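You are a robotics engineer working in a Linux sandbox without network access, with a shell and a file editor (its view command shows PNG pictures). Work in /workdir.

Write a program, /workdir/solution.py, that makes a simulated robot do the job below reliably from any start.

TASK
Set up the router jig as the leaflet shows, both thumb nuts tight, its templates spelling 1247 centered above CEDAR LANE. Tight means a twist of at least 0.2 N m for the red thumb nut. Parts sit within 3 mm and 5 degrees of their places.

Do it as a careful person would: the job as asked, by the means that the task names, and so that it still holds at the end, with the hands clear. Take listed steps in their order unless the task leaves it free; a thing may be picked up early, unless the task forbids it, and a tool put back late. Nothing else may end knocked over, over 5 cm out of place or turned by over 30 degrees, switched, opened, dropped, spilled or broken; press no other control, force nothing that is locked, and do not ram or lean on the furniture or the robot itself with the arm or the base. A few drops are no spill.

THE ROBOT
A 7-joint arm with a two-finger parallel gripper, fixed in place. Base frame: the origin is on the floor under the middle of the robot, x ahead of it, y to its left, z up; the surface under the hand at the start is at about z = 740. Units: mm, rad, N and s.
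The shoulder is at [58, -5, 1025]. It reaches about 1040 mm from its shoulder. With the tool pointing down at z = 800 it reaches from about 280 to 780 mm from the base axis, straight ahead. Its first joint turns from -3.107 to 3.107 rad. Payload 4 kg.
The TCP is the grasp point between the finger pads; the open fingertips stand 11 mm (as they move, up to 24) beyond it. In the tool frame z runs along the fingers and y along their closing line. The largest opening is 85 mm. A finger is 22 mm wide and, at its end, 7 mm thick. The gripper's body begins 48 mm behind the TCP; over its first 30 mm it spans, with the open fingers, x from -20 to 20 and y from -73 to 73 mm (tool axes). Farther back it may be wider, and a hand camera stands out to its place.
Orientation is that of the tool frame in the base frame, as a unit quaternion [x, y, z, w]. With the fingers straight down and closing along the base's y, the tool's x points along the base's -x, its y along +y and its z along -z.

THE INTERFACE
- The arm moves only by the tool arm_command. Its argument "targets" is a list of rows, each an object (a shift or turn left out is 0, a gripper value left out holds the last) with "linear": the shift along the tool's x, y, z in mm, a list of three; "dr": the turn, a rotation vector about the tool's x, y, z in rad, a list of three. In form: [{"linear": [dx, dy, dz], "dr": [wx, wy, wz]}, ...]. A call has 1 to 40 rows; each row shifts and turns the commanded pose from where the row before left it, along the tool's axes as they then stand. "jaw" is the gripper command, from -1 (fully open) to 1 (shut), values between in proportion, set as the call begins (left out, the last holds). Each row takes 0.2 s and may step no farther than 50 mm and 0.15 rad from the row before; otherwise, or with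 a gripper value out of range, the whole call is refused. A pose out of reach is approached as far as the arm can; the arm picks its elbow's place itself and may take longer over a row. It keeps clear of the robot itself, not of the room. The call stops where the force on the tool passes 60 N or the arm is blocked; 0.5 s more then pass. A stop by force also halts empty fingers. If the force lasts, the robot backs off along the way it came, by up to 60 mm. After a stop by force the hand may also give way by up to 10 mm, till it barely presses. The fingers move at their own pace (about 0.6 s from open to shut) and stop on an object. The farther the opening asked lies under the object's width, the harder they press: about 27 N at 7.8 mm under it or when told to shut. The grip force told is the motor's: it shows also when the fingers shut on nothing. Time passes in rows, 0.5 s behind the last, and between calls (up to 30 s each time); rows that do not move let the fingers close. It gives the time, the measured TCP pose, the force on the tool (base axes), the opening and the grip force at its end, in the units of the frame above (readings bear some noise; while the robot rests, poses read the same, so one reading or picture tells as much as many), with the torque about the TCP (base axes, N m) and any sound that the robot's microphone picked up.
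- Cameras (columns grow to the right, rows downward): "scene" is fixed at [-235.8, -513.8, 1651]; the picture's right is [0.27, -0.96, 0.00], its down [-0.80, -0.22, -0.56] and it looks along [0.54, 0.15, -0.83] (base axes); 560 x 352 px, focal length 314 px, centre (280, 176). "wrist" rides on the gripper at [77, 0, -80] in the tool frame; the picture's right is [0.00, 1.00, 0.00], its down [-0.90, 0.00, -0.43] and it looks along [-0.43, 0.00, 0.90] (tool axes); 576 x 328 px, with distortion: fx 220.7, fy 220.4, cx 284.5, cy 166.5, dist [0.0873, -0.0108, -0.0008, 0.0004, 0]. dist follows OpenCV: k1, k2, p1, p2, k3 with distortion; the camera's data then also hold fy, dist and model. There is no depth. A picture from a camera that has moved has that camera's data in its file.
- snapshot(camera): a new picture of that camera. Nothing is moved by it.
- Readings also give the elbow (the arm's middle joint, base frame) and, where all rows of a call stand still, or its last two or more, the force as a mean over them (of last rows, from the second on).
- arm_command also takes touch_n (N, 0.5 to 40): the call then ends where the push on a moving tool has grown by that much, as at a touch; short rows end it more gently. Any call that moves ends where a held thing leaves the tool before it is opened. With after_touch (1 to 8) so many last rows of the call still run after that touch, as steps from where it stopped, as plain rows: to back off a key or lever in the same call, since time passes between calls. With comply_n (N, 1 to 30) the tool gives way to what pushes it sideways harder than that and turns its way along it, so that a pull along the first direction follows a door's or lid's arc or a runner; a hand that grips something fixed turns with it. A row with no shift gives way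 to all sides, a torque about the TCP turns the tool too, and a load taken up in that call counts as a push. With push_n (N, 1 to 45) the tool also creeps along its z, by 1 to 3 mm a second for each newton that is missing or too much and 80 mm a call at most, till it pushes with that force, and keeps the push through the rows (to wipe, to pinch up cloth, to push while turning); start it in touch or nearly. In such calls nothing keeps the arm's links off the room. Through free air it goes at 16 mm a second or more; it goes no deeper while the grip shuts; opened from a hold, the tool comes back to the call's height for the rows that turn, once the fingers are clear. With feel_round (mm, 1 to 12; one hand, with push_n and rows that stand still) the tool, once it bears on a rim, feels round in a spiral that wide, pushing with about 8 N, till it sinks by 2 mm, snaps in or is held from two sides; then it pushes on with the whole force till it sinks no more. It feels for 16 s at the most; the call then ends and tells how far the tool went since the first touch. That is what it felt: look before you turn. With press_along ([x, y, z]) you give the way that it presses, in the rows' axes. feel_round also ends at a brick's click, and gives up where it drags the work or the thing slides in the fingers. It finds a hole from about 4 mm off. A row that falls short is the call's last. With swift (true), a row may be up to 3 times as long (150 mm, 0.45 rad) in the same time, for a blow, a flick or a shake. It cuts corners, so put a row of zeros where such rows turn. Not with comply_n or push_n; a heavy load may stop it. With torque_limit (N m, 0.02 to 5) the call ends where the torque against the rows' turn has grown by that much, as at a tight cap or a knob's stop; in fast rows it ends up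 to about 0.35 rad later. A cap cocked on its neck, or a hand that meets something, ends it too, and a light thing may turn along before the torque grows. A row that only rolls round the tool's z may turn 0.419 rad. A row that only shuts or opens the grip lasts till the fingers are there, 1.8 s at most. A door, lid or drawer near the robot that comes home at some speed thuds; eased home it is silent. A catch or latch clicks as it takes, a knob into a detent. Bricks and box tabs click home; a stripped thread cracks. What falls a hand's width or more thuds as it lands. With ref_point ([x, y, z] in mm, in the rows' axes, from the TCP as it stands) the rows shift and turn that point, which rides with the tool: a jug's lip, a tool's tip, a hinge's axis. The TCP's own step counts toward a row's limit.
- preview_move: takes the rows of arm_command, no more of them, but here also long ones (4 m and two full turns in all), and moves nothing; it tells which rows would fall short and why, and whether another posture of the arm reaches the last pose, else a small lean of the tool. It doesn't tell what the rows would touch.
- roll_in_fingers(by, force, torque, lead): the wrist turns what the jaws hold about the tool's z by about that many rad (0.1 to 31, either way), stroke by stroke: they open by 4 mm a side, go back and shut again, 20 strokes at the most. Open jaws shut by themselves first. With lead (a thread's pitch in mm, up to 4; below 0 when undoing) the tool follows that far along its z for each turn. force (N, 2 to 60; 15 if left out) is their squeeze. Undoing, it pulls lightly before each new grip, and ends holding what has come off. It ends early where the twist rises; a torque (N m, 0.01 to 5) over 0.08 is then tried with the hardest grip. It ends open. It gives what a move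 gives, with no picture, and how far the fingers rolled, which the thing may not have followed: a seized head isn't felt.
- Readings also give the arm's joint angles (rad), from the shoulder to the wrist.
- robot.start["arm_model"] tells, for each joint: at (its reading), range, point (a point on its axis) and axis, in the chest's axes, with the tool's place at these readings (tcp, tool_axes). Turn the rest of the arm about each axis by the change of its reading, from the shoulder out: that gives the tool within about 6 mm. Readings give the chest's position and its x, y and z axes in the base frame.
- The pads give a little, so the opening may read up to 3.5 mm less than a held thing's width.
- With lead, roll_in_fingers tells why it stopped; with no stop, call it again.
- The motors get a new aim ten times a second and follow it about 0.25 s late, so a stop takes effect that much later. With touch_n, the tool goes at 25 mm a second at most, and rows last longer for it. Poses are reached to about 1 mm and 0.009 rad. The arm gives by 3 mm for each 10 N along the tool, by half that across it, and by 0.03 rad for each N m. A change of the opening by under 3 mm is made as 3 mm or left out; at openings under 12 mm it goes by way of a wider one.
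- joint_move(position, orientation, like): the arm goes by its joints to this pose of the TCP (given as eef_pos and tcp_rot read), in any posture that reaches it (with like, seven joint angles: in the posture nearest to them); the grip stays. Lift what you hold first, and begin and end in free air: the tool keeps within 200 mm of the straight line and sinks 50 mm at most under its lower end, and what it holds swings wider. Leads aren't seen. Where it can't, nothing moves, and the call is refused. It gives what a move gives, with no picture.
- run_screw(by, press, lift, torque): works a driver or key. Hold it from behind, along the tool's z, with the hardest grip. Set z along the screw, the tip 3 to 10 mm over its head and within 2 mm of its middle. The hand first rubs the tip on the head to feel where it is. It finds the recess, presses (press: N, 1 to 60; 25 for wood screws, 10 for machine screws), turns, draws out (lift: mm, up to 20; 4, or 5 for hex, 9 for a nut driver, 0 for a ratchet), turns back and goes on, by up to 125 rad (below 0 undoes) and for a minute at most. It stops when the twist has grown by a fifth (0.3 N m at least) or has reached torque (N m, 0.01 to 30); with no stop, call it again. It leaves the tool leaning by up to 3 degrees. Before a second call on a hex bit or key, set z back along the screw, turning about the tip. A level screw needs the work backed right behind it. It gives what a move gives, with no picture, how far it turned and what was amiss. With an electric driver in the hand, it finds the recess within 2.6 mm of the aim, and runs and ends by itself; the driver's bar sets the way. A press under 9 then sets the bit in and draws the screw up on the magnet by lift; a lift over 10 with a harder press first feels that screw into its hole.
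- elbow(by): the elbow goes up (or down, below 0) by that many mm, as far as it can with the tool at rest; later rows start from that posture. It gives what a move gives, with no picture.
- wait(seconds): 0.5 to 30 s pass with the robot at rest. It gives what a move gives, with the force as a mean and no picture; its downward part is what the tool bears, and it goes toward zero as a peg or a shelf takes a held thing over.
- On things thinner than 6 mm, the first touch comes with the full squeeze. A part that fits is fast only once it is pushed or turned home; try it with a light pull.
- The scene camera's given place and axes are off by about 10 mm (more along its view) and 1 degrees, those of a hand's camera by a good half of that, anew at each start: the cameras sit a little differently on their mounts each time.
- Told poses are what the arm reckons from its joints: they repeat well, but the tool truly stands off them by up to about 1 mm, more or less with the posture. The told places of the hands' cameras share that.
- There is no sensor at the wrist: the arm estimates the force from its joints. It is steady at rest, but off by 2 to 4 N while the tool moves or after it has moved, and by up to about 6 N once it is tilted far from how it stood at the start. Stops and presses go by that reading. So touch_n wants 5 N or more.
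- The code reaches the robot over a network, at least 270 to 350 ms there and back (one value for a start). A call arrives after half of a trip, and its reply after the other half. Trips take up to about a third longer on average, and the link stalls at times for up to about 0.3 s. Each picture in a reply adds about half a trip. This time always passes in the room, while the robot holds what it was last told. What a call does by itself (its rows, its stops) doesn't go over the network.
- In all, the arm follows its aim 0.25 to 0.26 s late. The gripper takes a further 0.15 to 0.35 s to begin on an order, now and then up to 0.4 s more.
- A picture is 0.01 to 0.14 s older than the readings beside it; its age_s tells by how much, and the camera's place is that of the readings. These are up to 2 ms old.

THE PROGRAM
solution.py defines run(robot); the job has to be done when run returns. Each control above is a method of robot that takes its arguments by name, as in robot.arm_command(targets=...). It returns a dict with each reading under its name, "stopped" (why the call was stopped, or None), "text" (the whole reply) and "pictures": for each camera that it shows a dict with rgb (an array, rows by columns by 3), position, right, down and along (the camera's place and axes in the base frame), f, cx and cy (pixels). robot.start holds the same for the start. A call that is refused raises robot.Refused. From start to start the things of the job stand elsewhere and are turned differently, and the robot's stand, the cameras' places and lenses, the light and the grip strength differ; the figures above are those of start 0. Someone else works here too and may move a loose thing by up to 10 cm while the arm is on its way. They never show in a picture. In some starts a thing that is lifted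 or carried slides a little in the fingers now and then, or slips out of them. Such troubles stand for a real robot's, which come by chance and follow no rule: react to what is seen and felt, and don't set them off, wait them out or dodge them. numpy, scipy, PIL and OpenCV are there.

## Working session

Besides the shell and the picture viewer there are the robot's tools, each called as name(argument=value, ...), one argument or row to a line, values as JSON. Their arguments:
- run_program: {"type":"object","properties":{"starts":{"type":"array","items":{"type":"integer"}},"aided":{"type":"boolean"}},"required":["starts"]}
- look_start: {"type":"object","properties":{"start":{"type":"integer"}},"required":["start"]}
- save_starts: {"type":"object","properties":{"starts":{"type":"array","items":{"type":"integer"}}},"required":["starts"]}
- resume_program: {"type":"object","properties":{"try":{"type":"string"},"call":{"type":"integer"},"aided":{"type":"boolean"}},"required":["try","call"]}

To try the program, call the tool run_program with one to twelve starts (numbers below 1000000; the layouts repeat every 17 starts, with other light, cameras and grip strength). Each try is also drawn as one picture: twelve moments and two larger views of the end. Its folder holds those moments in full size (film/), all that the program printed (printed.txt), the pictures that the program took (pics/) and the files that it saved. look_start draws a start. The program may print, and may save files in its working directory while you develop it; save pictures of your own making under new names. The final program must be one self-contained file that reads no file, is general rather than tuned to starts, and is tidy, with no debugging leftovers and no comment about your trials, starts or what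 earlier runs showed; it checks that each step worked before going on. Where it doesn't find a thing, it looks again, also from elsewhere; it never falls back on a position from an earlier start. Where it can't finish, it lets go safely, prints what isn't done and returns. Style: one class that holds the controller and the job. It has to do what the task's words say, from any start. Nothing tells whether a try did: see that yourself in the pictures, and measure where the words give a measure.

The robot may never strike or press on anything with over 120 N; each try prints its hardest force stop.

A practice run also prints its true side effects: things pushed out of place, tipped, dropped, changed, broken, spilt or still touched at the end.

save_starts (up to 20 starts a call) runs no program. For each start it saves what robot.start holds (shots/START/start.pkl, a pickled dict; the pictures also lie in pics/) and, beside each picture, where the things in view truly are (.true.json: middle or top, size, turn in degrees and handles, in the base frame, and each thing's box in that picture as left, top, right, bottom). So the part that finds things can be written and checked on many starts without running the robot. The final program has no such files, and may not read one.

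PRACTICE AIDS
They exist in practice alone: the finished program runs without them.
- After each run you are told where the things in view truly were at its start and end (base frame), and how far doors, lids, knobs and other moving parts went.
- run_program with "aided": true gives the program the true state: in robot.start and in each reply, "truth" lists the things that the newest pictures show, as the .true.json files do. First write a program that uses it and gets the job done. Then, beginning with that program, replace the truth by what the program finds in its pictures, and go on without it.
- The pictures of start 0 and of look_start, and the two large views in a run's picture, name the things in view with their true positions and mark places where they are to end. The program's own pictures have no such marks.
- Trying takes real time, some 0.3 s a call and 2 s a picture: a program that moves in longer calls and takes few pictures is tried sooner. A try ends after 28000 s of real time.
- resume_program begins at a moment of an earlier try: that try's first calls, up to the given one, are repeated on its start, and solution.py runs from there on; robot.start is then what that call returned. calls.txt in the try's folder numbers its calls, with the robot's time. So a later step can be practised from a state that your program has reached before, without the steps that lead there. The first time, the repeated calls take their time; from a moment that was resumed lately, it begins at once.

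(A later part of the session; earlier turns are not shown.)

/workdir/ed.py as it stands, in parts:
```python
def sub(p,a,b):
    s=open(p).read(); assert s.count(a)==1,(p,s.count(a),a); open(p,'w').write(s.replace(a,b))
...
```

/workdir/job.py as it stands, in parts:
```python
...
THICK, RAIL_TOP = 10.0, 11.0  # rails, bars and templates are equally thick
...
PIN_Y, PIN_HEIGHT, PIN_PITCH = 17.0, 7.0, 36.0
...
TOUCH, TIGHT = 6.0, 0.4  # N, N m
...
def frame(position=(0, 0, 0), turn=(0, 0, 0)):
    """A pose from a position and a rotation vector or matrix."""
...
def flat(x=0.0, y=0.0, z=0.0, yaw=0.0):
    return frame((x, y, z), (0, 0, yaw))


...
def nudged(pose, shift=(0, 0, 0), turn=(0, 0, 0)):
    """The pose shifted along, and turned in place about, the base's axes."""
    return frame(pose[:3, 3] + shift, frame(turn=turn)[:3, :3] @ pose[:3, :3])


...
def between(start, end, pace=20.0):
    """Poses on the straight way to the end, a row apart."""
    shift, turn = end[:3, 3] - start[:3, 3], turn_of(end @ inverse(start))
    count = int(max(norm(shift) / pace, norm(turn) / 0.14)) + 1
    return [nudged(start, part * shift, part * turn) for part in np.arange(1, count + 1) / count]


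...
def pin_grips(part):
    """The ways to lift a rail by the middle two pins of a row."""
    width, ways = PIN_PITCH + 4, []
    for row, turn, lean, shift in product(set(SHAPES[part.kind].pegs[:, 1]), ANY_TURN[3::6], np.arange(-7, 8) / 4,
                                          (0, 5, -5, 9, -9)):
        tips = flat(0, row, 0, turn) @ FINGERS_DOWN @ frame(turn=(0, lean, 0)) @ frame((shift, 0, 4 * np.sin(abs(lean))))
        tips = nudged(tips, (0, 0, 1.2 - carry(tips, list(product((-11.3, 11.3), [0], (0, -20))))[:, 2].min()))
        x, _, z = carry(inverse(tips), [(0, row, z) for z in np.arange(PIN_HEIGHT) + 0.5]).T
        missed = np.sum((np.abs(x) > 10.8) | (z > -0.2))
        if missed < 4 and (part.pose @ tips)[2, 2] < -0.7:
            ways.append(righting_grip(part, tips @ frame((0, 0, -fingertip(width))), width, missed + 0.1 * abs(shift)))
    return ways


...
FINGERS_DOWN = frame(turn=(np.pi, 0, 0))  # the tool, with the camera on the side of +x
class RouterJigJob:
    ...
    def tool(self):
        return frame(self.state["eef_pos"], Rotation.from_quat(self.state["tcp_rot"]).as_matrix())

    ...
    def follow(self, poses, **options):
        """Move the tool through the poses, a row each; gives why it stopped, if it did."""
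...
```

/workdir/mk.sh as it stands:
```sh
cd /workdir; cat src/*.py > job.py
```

```bash
cd /workdir && cat src/e_job.py src/z_run.py; cat stress.py
```

```text
    # --------------------------------------------------------------------------- choosing a grip

    def room(self, points, others):
        """The least distance from the points to the table, the bed and the other parts."""
        least = points[:, 2].min() - self.table + 3
        for other in others + [Record(kind="bed", pose=self.jig)]:
            local, boxes = carry(inverse(other.pose), points), BOXES[other.kind]
            local = local[np.all((local > boxes[:, 0].min(0) - 6) & (local < boxes[:, 1].max(0) + 6), 1), None]
            if len(local):
                least = min(least, np.maximum(boxes[:, 0] - local, local - boxes[:, 1]).max(-1).min())
        return least

    def wrist_turn(self, tool, other):
        """How far the wrist turns between two poses of the tool."""
        return abs(wrap(yaw_of(tool) - self.bearing(tool)[0]) - wrap(yaw_of(other) - self.bearing(other)[0]))

    def best_end(self, part, way, places, others):
        """Of the places, the handiest to which a grip can bring a part among the others, and its cost."""
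        hold, options = inverse(uprighted(between_pads(inverse(way.hold), part.kind))), []
        for place in places:
            tool = place @ hold
            swing = norm(turn_of(place @ inverse(part.pose))) if part.kind in RAILS else 0.0
            cost = 0.25 * self.wrist_turn(part.pose @ way.hold, tool) + 3 * swing
            options.append((cost + 0.2 * abs(wrap(yaw_of(tool) - self.bearing(tool)[0])), place, tool))
        for cost, place, tool in sorted(options, key=lambda option: option[0]):
            if self.within_reach(tool) and self.within_reach(nudged(tool, (0, 0, 40))):
                if self.room(carry(tool, hand_points(way.width + 7)), others) > 0.5:
                    return cost, place
        return DETOUR, None

    def plan(self, part, target):
        """Choose a grip, and the pose to bring the part to; none if it has to be set aside and taken anew."""
        places = [target @ flat(yaw=turn) for turn in like_turns(part.kind)]
        others = [other for other in self.loose + self.placed if other is not part and gap(other.pose, part.pose) < 350]
        best = Record(cost=np.inf)
        for way in sorted(ways_to_grip(part), key=lambda way: way.cost):
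            if way.cost > best.cost:
                break
            tool = part.pose @ way.hold
            failures = sum(gap(tool, tried) < 30 and abs(tool[:3, 1] @ tried[:3, 1]) > 0.9 for tried in self.blocked)
            way.cost += (0.8 * (GRIP_DEPTH - way.depth) + 0.25 * self.wrist_turn(self.aim, tool)
                         + 0.2 * self.overhang(tool @ frame((0, 0, -HOVER)), way.opening) + 5 * failures)
            if way.cost > best.cost or way.depth < 3:
                continue
            way.cost += 3 * max(0.0, 2 - self.room(carry(tool, hand_points(way.opening)), others))
            if way.cost < best.cost and self.within_reach(tool) and self.within_reach(tool @ frame((0, 0, -HOVER))):
                extra, way.target = (0.0, None) if way.aside else self.best_end(part, way, places, self.placed)
                way.cost += extra + 4 * max(0.0, 0.25 - self.posture(tool)[1])
                best = min(best, way, key=lambda option: option.cost)
        if best.cost == np.inf:
            raise Failed("the arm does not reach it")
        return best

    # ---------------------------------------------------------------------------- handling a part

    def find(self, step):
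        """The nearest loose part for a step; if none is known the bench is searched, and again from elsewhere."""
        def known():
            return [part for part in self.loose if (part.sign or part.kind) == (step.sign or step.kind)]

        views, stops = [], [(x, y + shift, -20, height, heading)
                            for shift, height, heading in ((0, FAR, np.pi / 2), (-40, 200, 0))
                            for y, way in ((-150, 1), (30, -1), (-280, 1)) for x in way * np.linspace(-480, 480, 9)]
        while stops and not known():
            with suppress(*self.troubles):
                views = views[-4 * (step.kind in RAILS) or len(views):] + [self.look_over(*stops.pop(0))]
                self.note(views)
        return min(known(), key=lambda part: gap(part.pose, self.jig @ step.place), default=None)

    def shows(self, part, fitted, view):
        """Whether it is the part that has been fitted."""
        if part.kind == "clamp bar":  # any long edge may pass for one of its own
            return fitted.sure and fitted.shares[HOLE] > 0.3
        return fitted.sure and (not part.sign or self.read_glyph(part.kind, fitted.pose, view)[1] == part.sign)

    def locate(self, part):
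        """Measure a loose part from two sides, and its neighbours with it; if it is gone, see where it has got to."""
        for height, turn in ((NEAR, 0), (NEAR + 30, np.pi / 2)):
            views = self.look_twice(part, height, turn)
            fitted = self.measure(part.kind, part.pose, views)
            if self.shows(part, fitted, views[-1]):
                part.pose = fitted.pose
                self.note(views, part.pose[2, 3])
                self.loose = [other for other in self.loose
                              if not (self.alike(other, part) and other.sign == part.sign)] + [part]
                return
        self.loose = [other for other in self.loose if other is not part]
        self.look_around(part)
        raise Failed("it is no longer where it was")

    def check_place(self, step):
        """See whether a part has fallen onto its pegs, which fill its holes and so hide it from a search."""
        part = Record(kind=step.kind, sign=step.sign, pose=self.jig @ step.place)
        if step.kind != "thumb nut" and not any(self.alike(other, part) for other in self.loose):
            views = self.look_twice(part, NEAR)
            fitted = self.measure(part.kind, part.pose, views)
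            part.pose = fitted.pose
            if self.shows(part, fitted, views[-1]) and self.colour_share(part.kind, part.pose, views) > 0.8:
                self.loose.append(part)

    def approach(self, part, way):
        """Bring the open fingers round a part, after a last look at it."""
        self.travel(part.pose @ way.hold @ frame((0, 0, -HOVER)), way.opening)
        view = self.snapshot()
        fitted = self.fit(part.kind, part.pose, [view], (6, 4, 3, 2, 1.5), (5, 5, .03, .0003, .0003, .1))
        if self.shows(part, fitted, view):
            part.pose = part.pose if on_edge(part.pose) else fitted.pose
        elif part is not self.doubted:
            self.doubted = part
            raise Failed("it is not seen under the hand")
        grasp = part.pose @ way.hold
        if (self.follow(between(self.aim, grasp @ frame((0, 0, -THICK - PIN_HEIGHT)), 15), touch_n=2 * TOUCH)
                or self.follow(between(self.aim, nudged(self.aim, grasp[:3, 3] - self.tool()[:3, 3]), 3), touch_n=TOUCH)):
            short = gap(self.tool(), grasp)
            self.follow(between(self.aim, self.aim @ frame((0, 0, -2))))
            if short > min(3.0, way.depth - 2):
                self.blocked.append(grasp)
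                raise Failed("the fingers met something")

    def pick(self, part, way):
        """Grip the part round which the fingers stand, and lift it a little."""
        self.set_opening(0)
        if not -4 < self.state["width"] - way.width < 2.5:
            self.set_opening(way.opening)
            self.blocked.append(self.aim)
            raise Failed("the fingers did not close on it")
        grip = between_pads(inverse(self.tool()) @ part.pose, part.kind)
        self.held = Record(kind=part.kind, sign=part.sign, grip=grip, way=way)
        self.loose = [other for other in self.loose if other is not part]
        if way.depth >= FIRM_DEPTH:
            self.vacated.append(flat(*part.pose[:3, 3], yaw_of(part.pose)))
        self.move(between(self.aim, nudged(self.aim, (0, 0, 15)), 5))

    def in_hand(self):
        """The held part, where it is now."""
        return Record(kind=self.held.kind, sign=self.held.sign, pose=self.tool() @ self.held.grip)

    def holding(self):
        return self.state["width"] > self.held.way.width - 4

    def check_grip(self):
        """See how the held part lies in the fingers; it can pivot and slide in them, but not upward."""
        if not self.holding():
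            raise Failed("it slipped out of the fingers")
        held, view = self.held, self.snapshot()
        for sag in (2, .01):
            spread = (1, .5, sag / 3, .0003, .05, .0003) if held.kind == "thumb nut" else (3, .5, sag, .0003, .05, .005)
            fitted = self.fit(held.kind, view.tool @ held.grip, [view], (8, 5, 3, 2, 1.5), spread)
            if fitted.pose[2, 3] < (view.tool @ held.grip)[2, 3] + 0.3:
                break
        if not fitted.sure:
            raise Failed("it is not seen in the fingers")
        held.grip = between_pads(inverse(view.tool) @ fitted.pose, held.kind, 0.5)

    def release(self):
        """Open the fingers and lift them off the part; gives the part."""
        part, width, self.held = self.in_hand(), self.held.way.width, None
        self.loose.append(part)
        self.set_opening(width + 7)
        self.move(between(self.aim, nudged(self.aim @ frame((0, 0, -20)), (0, 0, 20)), 10))
        return part

    def lower(self, depth):
        """Go down that far, or till something is touched."""
        self.follow(between(self.aim, nudged(self.aim, (0, 0, -depth)), 2.5), touch_n=TOUCH)

    def set_aside(self):
        """Lay the held part down where a part has lain before and there is room."""
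        held = self.held
        margins = skin(BOXES[held.kind][0] + ((-12, -16, 5), (12, 16, 0)), 6)
        for spot in self.vacated:
            places = [spot @ flat(yaw=turn) for turn in (like_turns(held.kind) if held.kind in RAILS else ANY_TURN)]
            places = [place for place in places if self.room(carry(place, margins), self.loose + self.placed) > 0
                      and (held.kind != "back" or self.can_turn_over(place, self.loose))]
            way = Record(hold=inverse(held.grip), width=held.way.width)
            place = self.best_end(self.in_hand(), way, places, self.loose + self.placed)[1]
            if place is not None:
                self.travel(place @ flat(z=20) @ inverse(uprighted(held.grip)))
                self.lower(place[2, 3] + 20 - THICK - self.table)
                return self.release()
        raise Failed("there is no room to put it down")

    def can_turn_over(self, pose, others):
        tools = [pose @ leaning(height, lean) for height, lean in product((10, 45), STROKE)]
        return all(self.within_reach(tool) and self.room(carry(tool, hand_points(64)), others + self.placed) > 2
                   for tool in tools)

    def turn_over(self, part):
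        """Turn a template face up where it lies, in two strokes by way of its long edge."""
        self.locate(part)
        others = [other for other in self.loose if other is not part]
        spot = max((part.pose, part.pose @ HALF_TURN), key=lambda pose: self.can_turn_over(pose, others))
        breadth, length = SHAPES[part.kind].size
        way = Record(width=length, opening=length + 8, depth=GRIP_DEPTH)
        for height in (THICK / 2, breadth / 2):
            self.travel(spot @ leaning(height + 30, STROKE[0]), way.opening)
            self.lower(30)
            self.pick(part, way)
            self.move(between(self.aim, spot @ leaning(40, STROKE[1])))
            self.lower(31)
            part = self.release()
        self.look_around(part)

    def draw_in(self):
        """Shift a part on which the fingers have little hold to a freer place close by, nearer the robot."""
        part, others = self.in_hand(), self.loose + self.placed
        top = carry(part.pose, skin(BOXES[part.kind][0] * (1, 1, 0), 6)) - (0, 0, 15)

        def merit(shift):
            room = min(self.room(top + share * shift, others) for share in (0.5, 1))
            reached = self.within_reach(nudged(self.aim, shift))
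            return min(room, 6) + 0.1 * shift @ self.inward(part.pose) + 50 * reached

        self.move(between(self.aim, nudged(self.aim, max(ring((0, 0), 40, 12)[0], key=merit)), 5))
        self.lower(self.in_hand().pose[2, 3] - THICK - self.table)
        self.release()

    def recover(self):
        """Put down what is still in the fingers, or see where it fell."""
        if not self.holding():
            part, self.held = self.in_hand(), None
            self.look_around(part)
        elif self.held.way.depth < FIRM_DEPTH:
            self.draw_in()
        elif self.held.kind == "back":
            self.turn_over(self.set_aside())
        else:
            self.set_aside()

    # ---------------------------------------------------------------------------- fitting the parts

    def line_up(self, target, entry):
        """Hold the part just over the pegs that it is to go on, whose tops are entry above its underside."""
        over = target @ flat(z=entry + 5)
        self.travel(over @ inverse(self.held.grip))
        self.check_grip()
        self.settle(over @ inverse(self.held.grip), np.abs(SHAPES[self.held.kind].holes).max(), 0.35)

    def feel_round(self, width):
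        """Press down lightly and feel about for a way in."""
        self.call("arm_command", targets=[{}] * 10, push_n=10, feel_round=width,
                  press_along=(-self.tool()[2, :3]).tolist())
        self.aim, self.jig_in_doubt = self.tool(), True

    def insert(self, target, entry, slack):
        """Lower the held part onto its pegs, feeling for them where it catches."""
        def left():
            return self.in_hand().pose[2, 3] - target[2, 3]

        self.line_up(target, entry)
        sunk, widths = np.inf, [2, 2, 3, 4]
        while widths:
            before = left()
            self.lower(before + 0.5) if sunk > 2 else self.feel_round(widths.pop(0))
            if left() > slack or not self.holding():
                self.check_grip()
            if left() < slack:
                return self.release()
            sunk = before - left()
        self.move(between(self.aim, target @ flat(z=entry + 20) @ inverse(self.held.grip), 3))
        self.check_grip()
        raise Failed("it does not go onto its pegs")

    def sits(self, part, step, slack):
        """Whether a part is seen to lie the right way round with its holes on their pegs, and not too high."""
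        holes = np.array([(*hole, 0) for hole in SHAPES[part.kind].holes])
        on_seat = inverse(self.jig @ step.place) @ part.pose
        offsets = [carry(on_seat @ flat(yaw=turn), holes) - holes for turn in like_turns(part.kind)]
        return part.pose[2, 2] > 0.9 and any(norm(offset[:, :2]).max() < step.play and -5 < offset[:, 2].min()
                                             and offset[:, 2].max() < slack + 1 for offset in offsets)

    def bring(self, step, slack):
        """Get a part onto its pegs, and look to see that it is; what goes wrong on the way is done over."""
        trouble = None
        for _ in range(20):
            try:
                if self.held:
                    self.recover()
                if self.jig_in_doubt:
                    self.check_jig()
                if trouble:
                    self.check_place(step)
                part = self.find(step)
                if part is None:
                    trouble = "it is nowhere to be seen"
                    break
                self.locate(part)
                if part.kind == step.kind and self.sits(part, step, slack):
                    return part
                way = self.plan(part, self.jig @ step.place)
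                self.approach(part, way)
                self.pick(part, way)
                if way.target is not None:
                    self.insert(way.target, step.entry, slack)
            except self.troubles as reason:
                trouble = reason
        raise Failed(trouble or "it does not sit on its pegs")

    def turn_nut(self, nut):
        """Run a nut down its stud and give it a last twist with the hardest grip; gives whether it resisted."""
        width = 2 * NUT_RADIUS
        height = self.jig[2, 3] + RAIL_TOP + THICK + 4 + fingertip(width)
        grasp = flat(*nut.pose[:2, 3], height, self.bearing(nut.pose)[0]) @ FINGERS_DOWN
        self.travel(grasp, width + 12)
        self.jig_in_doubt = True
        for _ in range(4):
            self.settle(grasp, NUT_RADIUS, 0.5)
            stopped = self.call("roll_in_fingers", by=15, lead=THREAD_PITCH, torque=TIGHT)
            self.aim = self.tool()
            grasp = frame(grasp[:3, 3], self.aim[:3, :3])
            if stopped:
                break
        self.set_opening(0)
        resisted = self.follow([self.aim @ flat(yaw=turn) for turn in np.arange(1, 13) * 0.04], torque_limit=0.25)
        self.set_opening(width + 12)
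        self.move(between(self.aim, nudged(self.aim, (0, 0, 40)), 10))
        return any("torque" in reason or "N m" in reason for reason in (stopped, resisted) if reason)

    def screw_on(self, step):
        """Set a nut on its stud and turn it till it is tight and seen to be down on its bar."""
        tight = False
        for _ in range(5):
            nut = self.bring(step, THREAD_LENGTH + SLACK)
            if tight and self.sits(nut, step, SLACK):
                return nut
            with suppress(*self.troubles):
                tight = self.turn_nut(nut)
        raise Failed("it does not get tight")

    def install(self, step):
        step.part = self.screw_on(step) if step.kind == "thumb nut" else self.bring(step, SLACK)
        self.loose = [other for other in self.loose if other is not step.part]
        self.placed.append(step.part)
        self.blocked = []

    # -------------------------------------------------------------------------------------- the job

    @staticmethod
    def steps():
        """The parts in the leaflet's order: each one's place, and how far its pegs stand above its underside."""
        def step(kind, x, y, z, peg_top, yaw=0.0, sign=None):
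            return Record(kind=kind, sign=sign, place=flat(x, y, z, yaw), part=None,
                          entry=peg_top - z + SHAPES[kind].thick, play=6 if kind == "thumb nut" else 2)

        return ([step("wide rail", 0, 0, RAIL_TOP, STUD_TOP)]
                + [step("narrow rail", 0, y, RAIL_TOP, DOWEL_TOP) for y in (POST_Y, -POST_Y)]
                + [step("clamp bar", x, 0, RAIL_TOP + THICK, STUD_TOP, np.pi / 2) for x in (-POST_X, POST_X)]
                + [step("thumb nut", x, 0, RAIL_TOP + THICK + NUT_HEIGHT, STUD_TOP) for x in (-POST_X, POST_X)]
                + [step("digit" if sign.isdigit() else "letter", x, row * (POST_Y + PIN_Y) / 2, RAIL_TOP + THICK,
                        RAIL_TOP + THICK, sign=sign)
                   for word, row, first in WORDS for sign, x in zip(word, COLUMNS[first:])])

    def check_all(self, steps):
        """Look over the templates once more; one that does not sit is done again."""
        views = [self.look_over(x, 0, RAIL_TOP, NEAR + 30, np.pi / 2) for x in (-140, -50, 50, 140)]
        for step in steps:
            if step.sign:
                nearest = sorted(views, key=lambda view: gap(self.eye(view), step.part.pose))[:2]
                fitted = self.measure(step.kind, step.part.pose, nearest)
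                if not (fitted.sure and self.sits(Record(kind=step.kind, pose=fitted.pose), step, SLACK)):
                    self.placed = [other for other in self.placed if other is not step.part]
                    self.loose.append(step.part)
                    step.part = None
                    self.install(step)

    def stand_clear(self):
        """Put down whatever is held, and lift the hand away."""
        if self.held and self.holding():
            with suppress(*self.troubles):
                self.set_aside()
        if self.held and self.holding():
            with suppress(*self.troubles):
                self.lower(self.aim[2, 3] - self.table)
                self.release()
        self.follow(between(self.aim, nudged(self.aim, (0, 0, max(0.0, self.table + 220 - self.aim[2, 3])))))

    def get_bearings(self):
        """Survey the bench, if need be again from other heights."""
        for rise in (0, 30):
            with suppress(*self.troubles):
                return self.survey(rise)
        return self.survey(-15)

    def work(self):
        steps = []
        try:
            self.get_bearings()
            steps = self.steps()
            for step in steps:
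                self.install(step)
            self.check_all(steps)
        except self.troubles as trouble:
            left = ", ".join(f"{step.kind} {step.sign or ''}".strip() for step in steps if step.part is None)
            print(f"Stopped, as {trouble}. Not done: {left or ('the last check' if steps else 'the whole job')}.")
        else:
            print("The jig is set up: 1247 above CEDAR LANE, both nuts tight.")
        self.stand_clear()


def run(robot):
    RouterJigJob(robot).work()
"""dev only: lets parts fall on the way, to practise the recovery"""
from harness import *
class Stress(Dev):
    chance=0.75; other=0; skip=('thumb nut',)
    def install(s,step):
        s.rng=getattr(s,'rng',None) or np.random.default_rng(int(abs(s.jig[0,3]*1000+s.jig[1,3]*77))%100000)
        if step.kind in s.skip: return
        s.todrop=s.rng.random()<(s.chance if step.sign else s.other)
        try: super().install(step)
        except s.troubles as e:
            s.log('STEPFAIL',step.kind,step.sign,e); print('STEPFAIL',step.kind,step.sign,e)
            if not step.sign: raise
            if s.held: s.stand_clear(); s.held=None
            s.blocked=[]; step.sign=None
    def line_up(s,target,entry):
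        if s.todrop:
            s.todrop=False; w=s.held.way.width
            goal=target@flat(z=entry+5)@inverse(s.held.grip); r=s.rng.random()
            a,b=s.raised(s.aim,w),s.raised(goal,w)
            if r<0.2: mid=nudged(b,(0,0,-s.rng.random()*max(0,b[2,3]-goal[2,3]))); v=np.array((0,0,0.))
            else:
                u=s.rng.uniform(0,1) if r<0.75 else s.rng.uniform(0.75,1)
                q=s.posture(a)[0]*(1-u)+s.posture(b)[0]*u; mid=s.raised(s.chain(q)[0],w)
                v=(s.chain(q+0.01*(s.posture(b)[0]-s.posture(a)[0]))[0]-s.chain(q)[0])[:3,3]*(1,1,0); v=v/max(norm(v),1e-6)*s.rng.uniform(0,30)
                if not(s.within_reach(nudged(mid,-2*v)) and s.within_reach(nudged(mid,2*v))): v*=0
            s.travel(nudged(mid,-2*v)); s.checkpoint('drop')
            s.follow([nudged(mid,k*v) for k in (-1,0,1,2)],jaw=1-2*(w+4)/85); s.set_opening(0)
            s.log('DROP',s.held.kind,s.held.sign,rpy(inverse(s.jig)@mid@s.held.grip),'v %.0f'%(5*norm(v)))
            raise Failed('dropped on purpose')
        super().line_up(target,entry)
```

```bash
cd /workdir && cat ed.py && python - <<'E'
from ed import *
sub(H,"""        tips = flat(0, row, 0, turn) @ FINGERS_DOWN @ frame(turn=(0, lean, 0)) @ frame((shift, 0, 4 * np.sin(abs(lean))))
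""","""        tips = flat(0, row, 0, turn) @ FINGERS_DOWN @ frame(turn=(0, lean, 0))
        tips = tips @ frame((shift, 0, 4 * np.sin(abs(lean))))
""")
sub(J,"""        grasp = part.pose @ way.hold
        if (self.follow(between(self.aim, grasp @ frame((0, 0, -THICK - PIN_HEIGHT)), 15), touch_n=2 * TOUCH)
                or self.follow(between(self.aim, nudged(self.aim, grasp[:3, 3] - self.tool()[:3, 3]), 3), touch_n=TOUCH)):
            short""","""        grasp = part.pose @ way.hold
        met = self.follow(between(self.aim, grasp @ frame((0, 0, -THICK - PIN_HEIGHT)), 15), touch_n=2 * TOUCH)
        rest = between(self.aim, nudged(self.aim, grasp[:3, 3] - self.tool()[:3, 3]), 3)
        if met or self.follow(rest, touch_n=TOUCH):
            short""")
E
sh mk.sh; awk 'length>120{print FILENAME": "FNR": "length}' src/*.py; python -c "import job"; cat harness.py | head -80
```

```text
def sub(p,a,b):
    s=open(p).read(); assert s.count(a)==1,(p,s.count(a),a); open(p,'w').write(s.replace(a,b))
def fun(p,name,new):
    """replace a whole method/function"""
    import re
    s=open(p).read(); m=re.search(r'^( *)(?:@staticmethod\n *)?def %s\(.*?(?=^\1(?:def |@|# -)|^def |^[A-Z]|\Z)'%name,s,re.S|re.M); assert m,name
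    tail=re.search(r'\n*$',m.group(0)).group(0) or '\n'
    open(p,'w').write(s[:m.start()]+(new.strip('\n')+tail if new else '')+s[m.end():])
V='src/c_vision.py'; M='src/d_move.py'; J='src/e_job.py'; H='src/a_head.py'; I='src/b_init.py'
"""dev only: logging / recording / checkpoints round the job"""
import pickle,time,os,traceback,copy,gzip
import numpy as np
import job
from job import *
np.set_printoptions(precision=2,suppress=True,linewidth=200)
def tilt_of(pose): return np.arccos(np.clip(pose[2, 2], -1, 1))
def ps(p): return '(%.2f %.2f %.2f y%.2f t%.2f)'%(*p[:3,3],np.degrees(yaw_of(p)),np.degrees(tilt_of(p)))
class Rec:
    def __init__(s,robot,log,record=True):
        s.robot=robot; s.start=robot.start; s.Refused=robot.Refused; s.n=0; s.log=log; s.f=open('rec.pkl','wb') if record else None
        if s.f: pickle.dump(('start',{},robot.start),s.f)
    def __getattr__(s,name):
        def f(**k):
            r=getattr(s.robot,name)(**k); s.n+=1
            if s.f: pickle.dump((name,k,r),s.f); s.f.flush()
            o={a:b for a,b in k.items() if a not in('targets','like','orientation','position')}
            if name=='snapshot': s.log('  #%d snap'%s.n)
            else:
                s.log('  #%d %.0fs %s%s %s -> %s F%s T%s w%.1f q3 %.2f q7 %.2f %s'%(s.n,r['time_s'],name,'[%d]'%len(k['targets']) if 'targets' in k else '',{a:(round(b,2) if isinstance(b,float) else b) for a,b in o.items()} or '',r['eef_pos'],r['contact_force'],r['torque'],r['width'],r['joint angles'][2],r['joint angles'][6],
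                  ''))
                if name not in('arm_command','joint_move') or r['stopped'] or 'push_n' in k or 'sound' in r['text']: s.log('     TEXT',' | '.join(l for l in r['text'].split('\n') if l.split(':')[0] not in KNOWN).replace('; the commanded pose now lies on the row\'s line, as far along as the tool got','').replace('the force on the tool changed by as much as was asked','TOUCH'))
            return r
        return f
KNOWN={"joints allow a turn about the tool's z of",'text','time_s','eef_pos','tcp_rot','contact_force','torque','width','finger_force','joint angles','elbow','chest position','chest axes','pictures','truth'}
class Replay:
    class Refused(Exception): pass
    class End(BaseException): pass
    def __init__(s,run):
        s.f=open(run+'/rec.pkl','rb'); s.start=pickle.load(s.f)[2]
    def __getattr__(s,name):
        def f(**k):
            try: n,kk,r=pickle.load(s.f)
            except EOFError: raise Replay.End('eof')
            if n!=name: raise Replay.End('diverged %s %s'%(n,name))
            return r
        return f
def records(run):
    f=open(run+'/rec.pkl','rb'); out=[]
    while True:
        try: out.append(pickle.load(f))
        except EOFError: return out
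def short(x):
    if isinstance(x,np.ndarray) and x.shape==(4,4): return ps(x)
    if isinstance(x,Record):
        d=vars(x)
        if 'image' in d: return 'view'
        return '<'+' '.join('%s'%short(d[k]) if k in('kind','sign','pose') else '%s=%s'%(k,short(d[k])) for k in ('kind','sign','pose','score','shares','swell','hold','opening','depth','cost','target') if d.get(k) is not None)+'>'
    if isinstance(x,(list,tuple)): return '['+', '.join(short(y) for y in x)+']'
    if isinstance(x,(float,np.floating)): return '%.2f'%x
    return str(x)
class Dev(RouterJigJob):
    depth=0; quiet=0
    def __init__(s,robot,record=True,out='log.txt'):
        s.out=open(out,'w'); s.t0=time.time(); super().__init__(Rec(robot,s.log,record))
    def log(s,*a): print(' '*s.depth+' '.join(map(str,a)),file=s.out,flush=True)
    def checkpoint(s,tag):
        if getattr(s,'nock',0): return
        d={k:v for k,v in vars(s).items() if k not in('robot','out','t0','state','marks','depth','lastm','troubles')}
        pickle.dump(d,open('ck_%d.pkl'%s.robot.n,'wb')); s.log('CHECKPOINT',s.robot.n,tag,'real %.0fs'%(time.time()-s.t0),'cpu %.0fs'%time.process_time())
    @classmethod
    def resume(cls,robot,run,n):
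        s=cls.__new__(cls); s.lost=set(); s.out=open('log.txt','w'); s.t0=time.time(); vars(s).update(pickle.load(open('/workdir/runs/%s/ck_%d.pkl'%(run,n),'rb')))
        s.robot=Rec(robot,s.log); s.troubles=(Failed,robot.Refused); s.robot.n=n; s.state=robot.start; return s
def trace(name,args=True,quiet=False,ck=False,extra=None):
    if not hasattr(RouterJigJob,name): return
    def f(s,*a,**k):
        if ck: s.checkpoint(name+' '+short(a[:2]))
        show=not s.quiet
        if show and name!='fit': s.log('>',name,short(a) if args else '')
        s.depth+=1; s.quiet+=quiet
        try: r=getattr(RouterJigJob,name)(s,*a,**k)
        except Failed as e:
            s.log('FAILED in',name,':',e); raise
        finally: s.depth-=1; s.quiet-=quiet
        if name=='measure': s.lastm=r
        if show and (r is not None or extra): s.log('<',name,a[0] if name=='fit' else '',short(r) if r is not None else '',extra(s) if extra else '')
        return r
    setattr(Dev,name,f)
mnt=lambda s:'mount %s %s table %.2f'%(s.mount_error[:3,3],np.degrees(turn_of(s.mount_error)),s.table)
```

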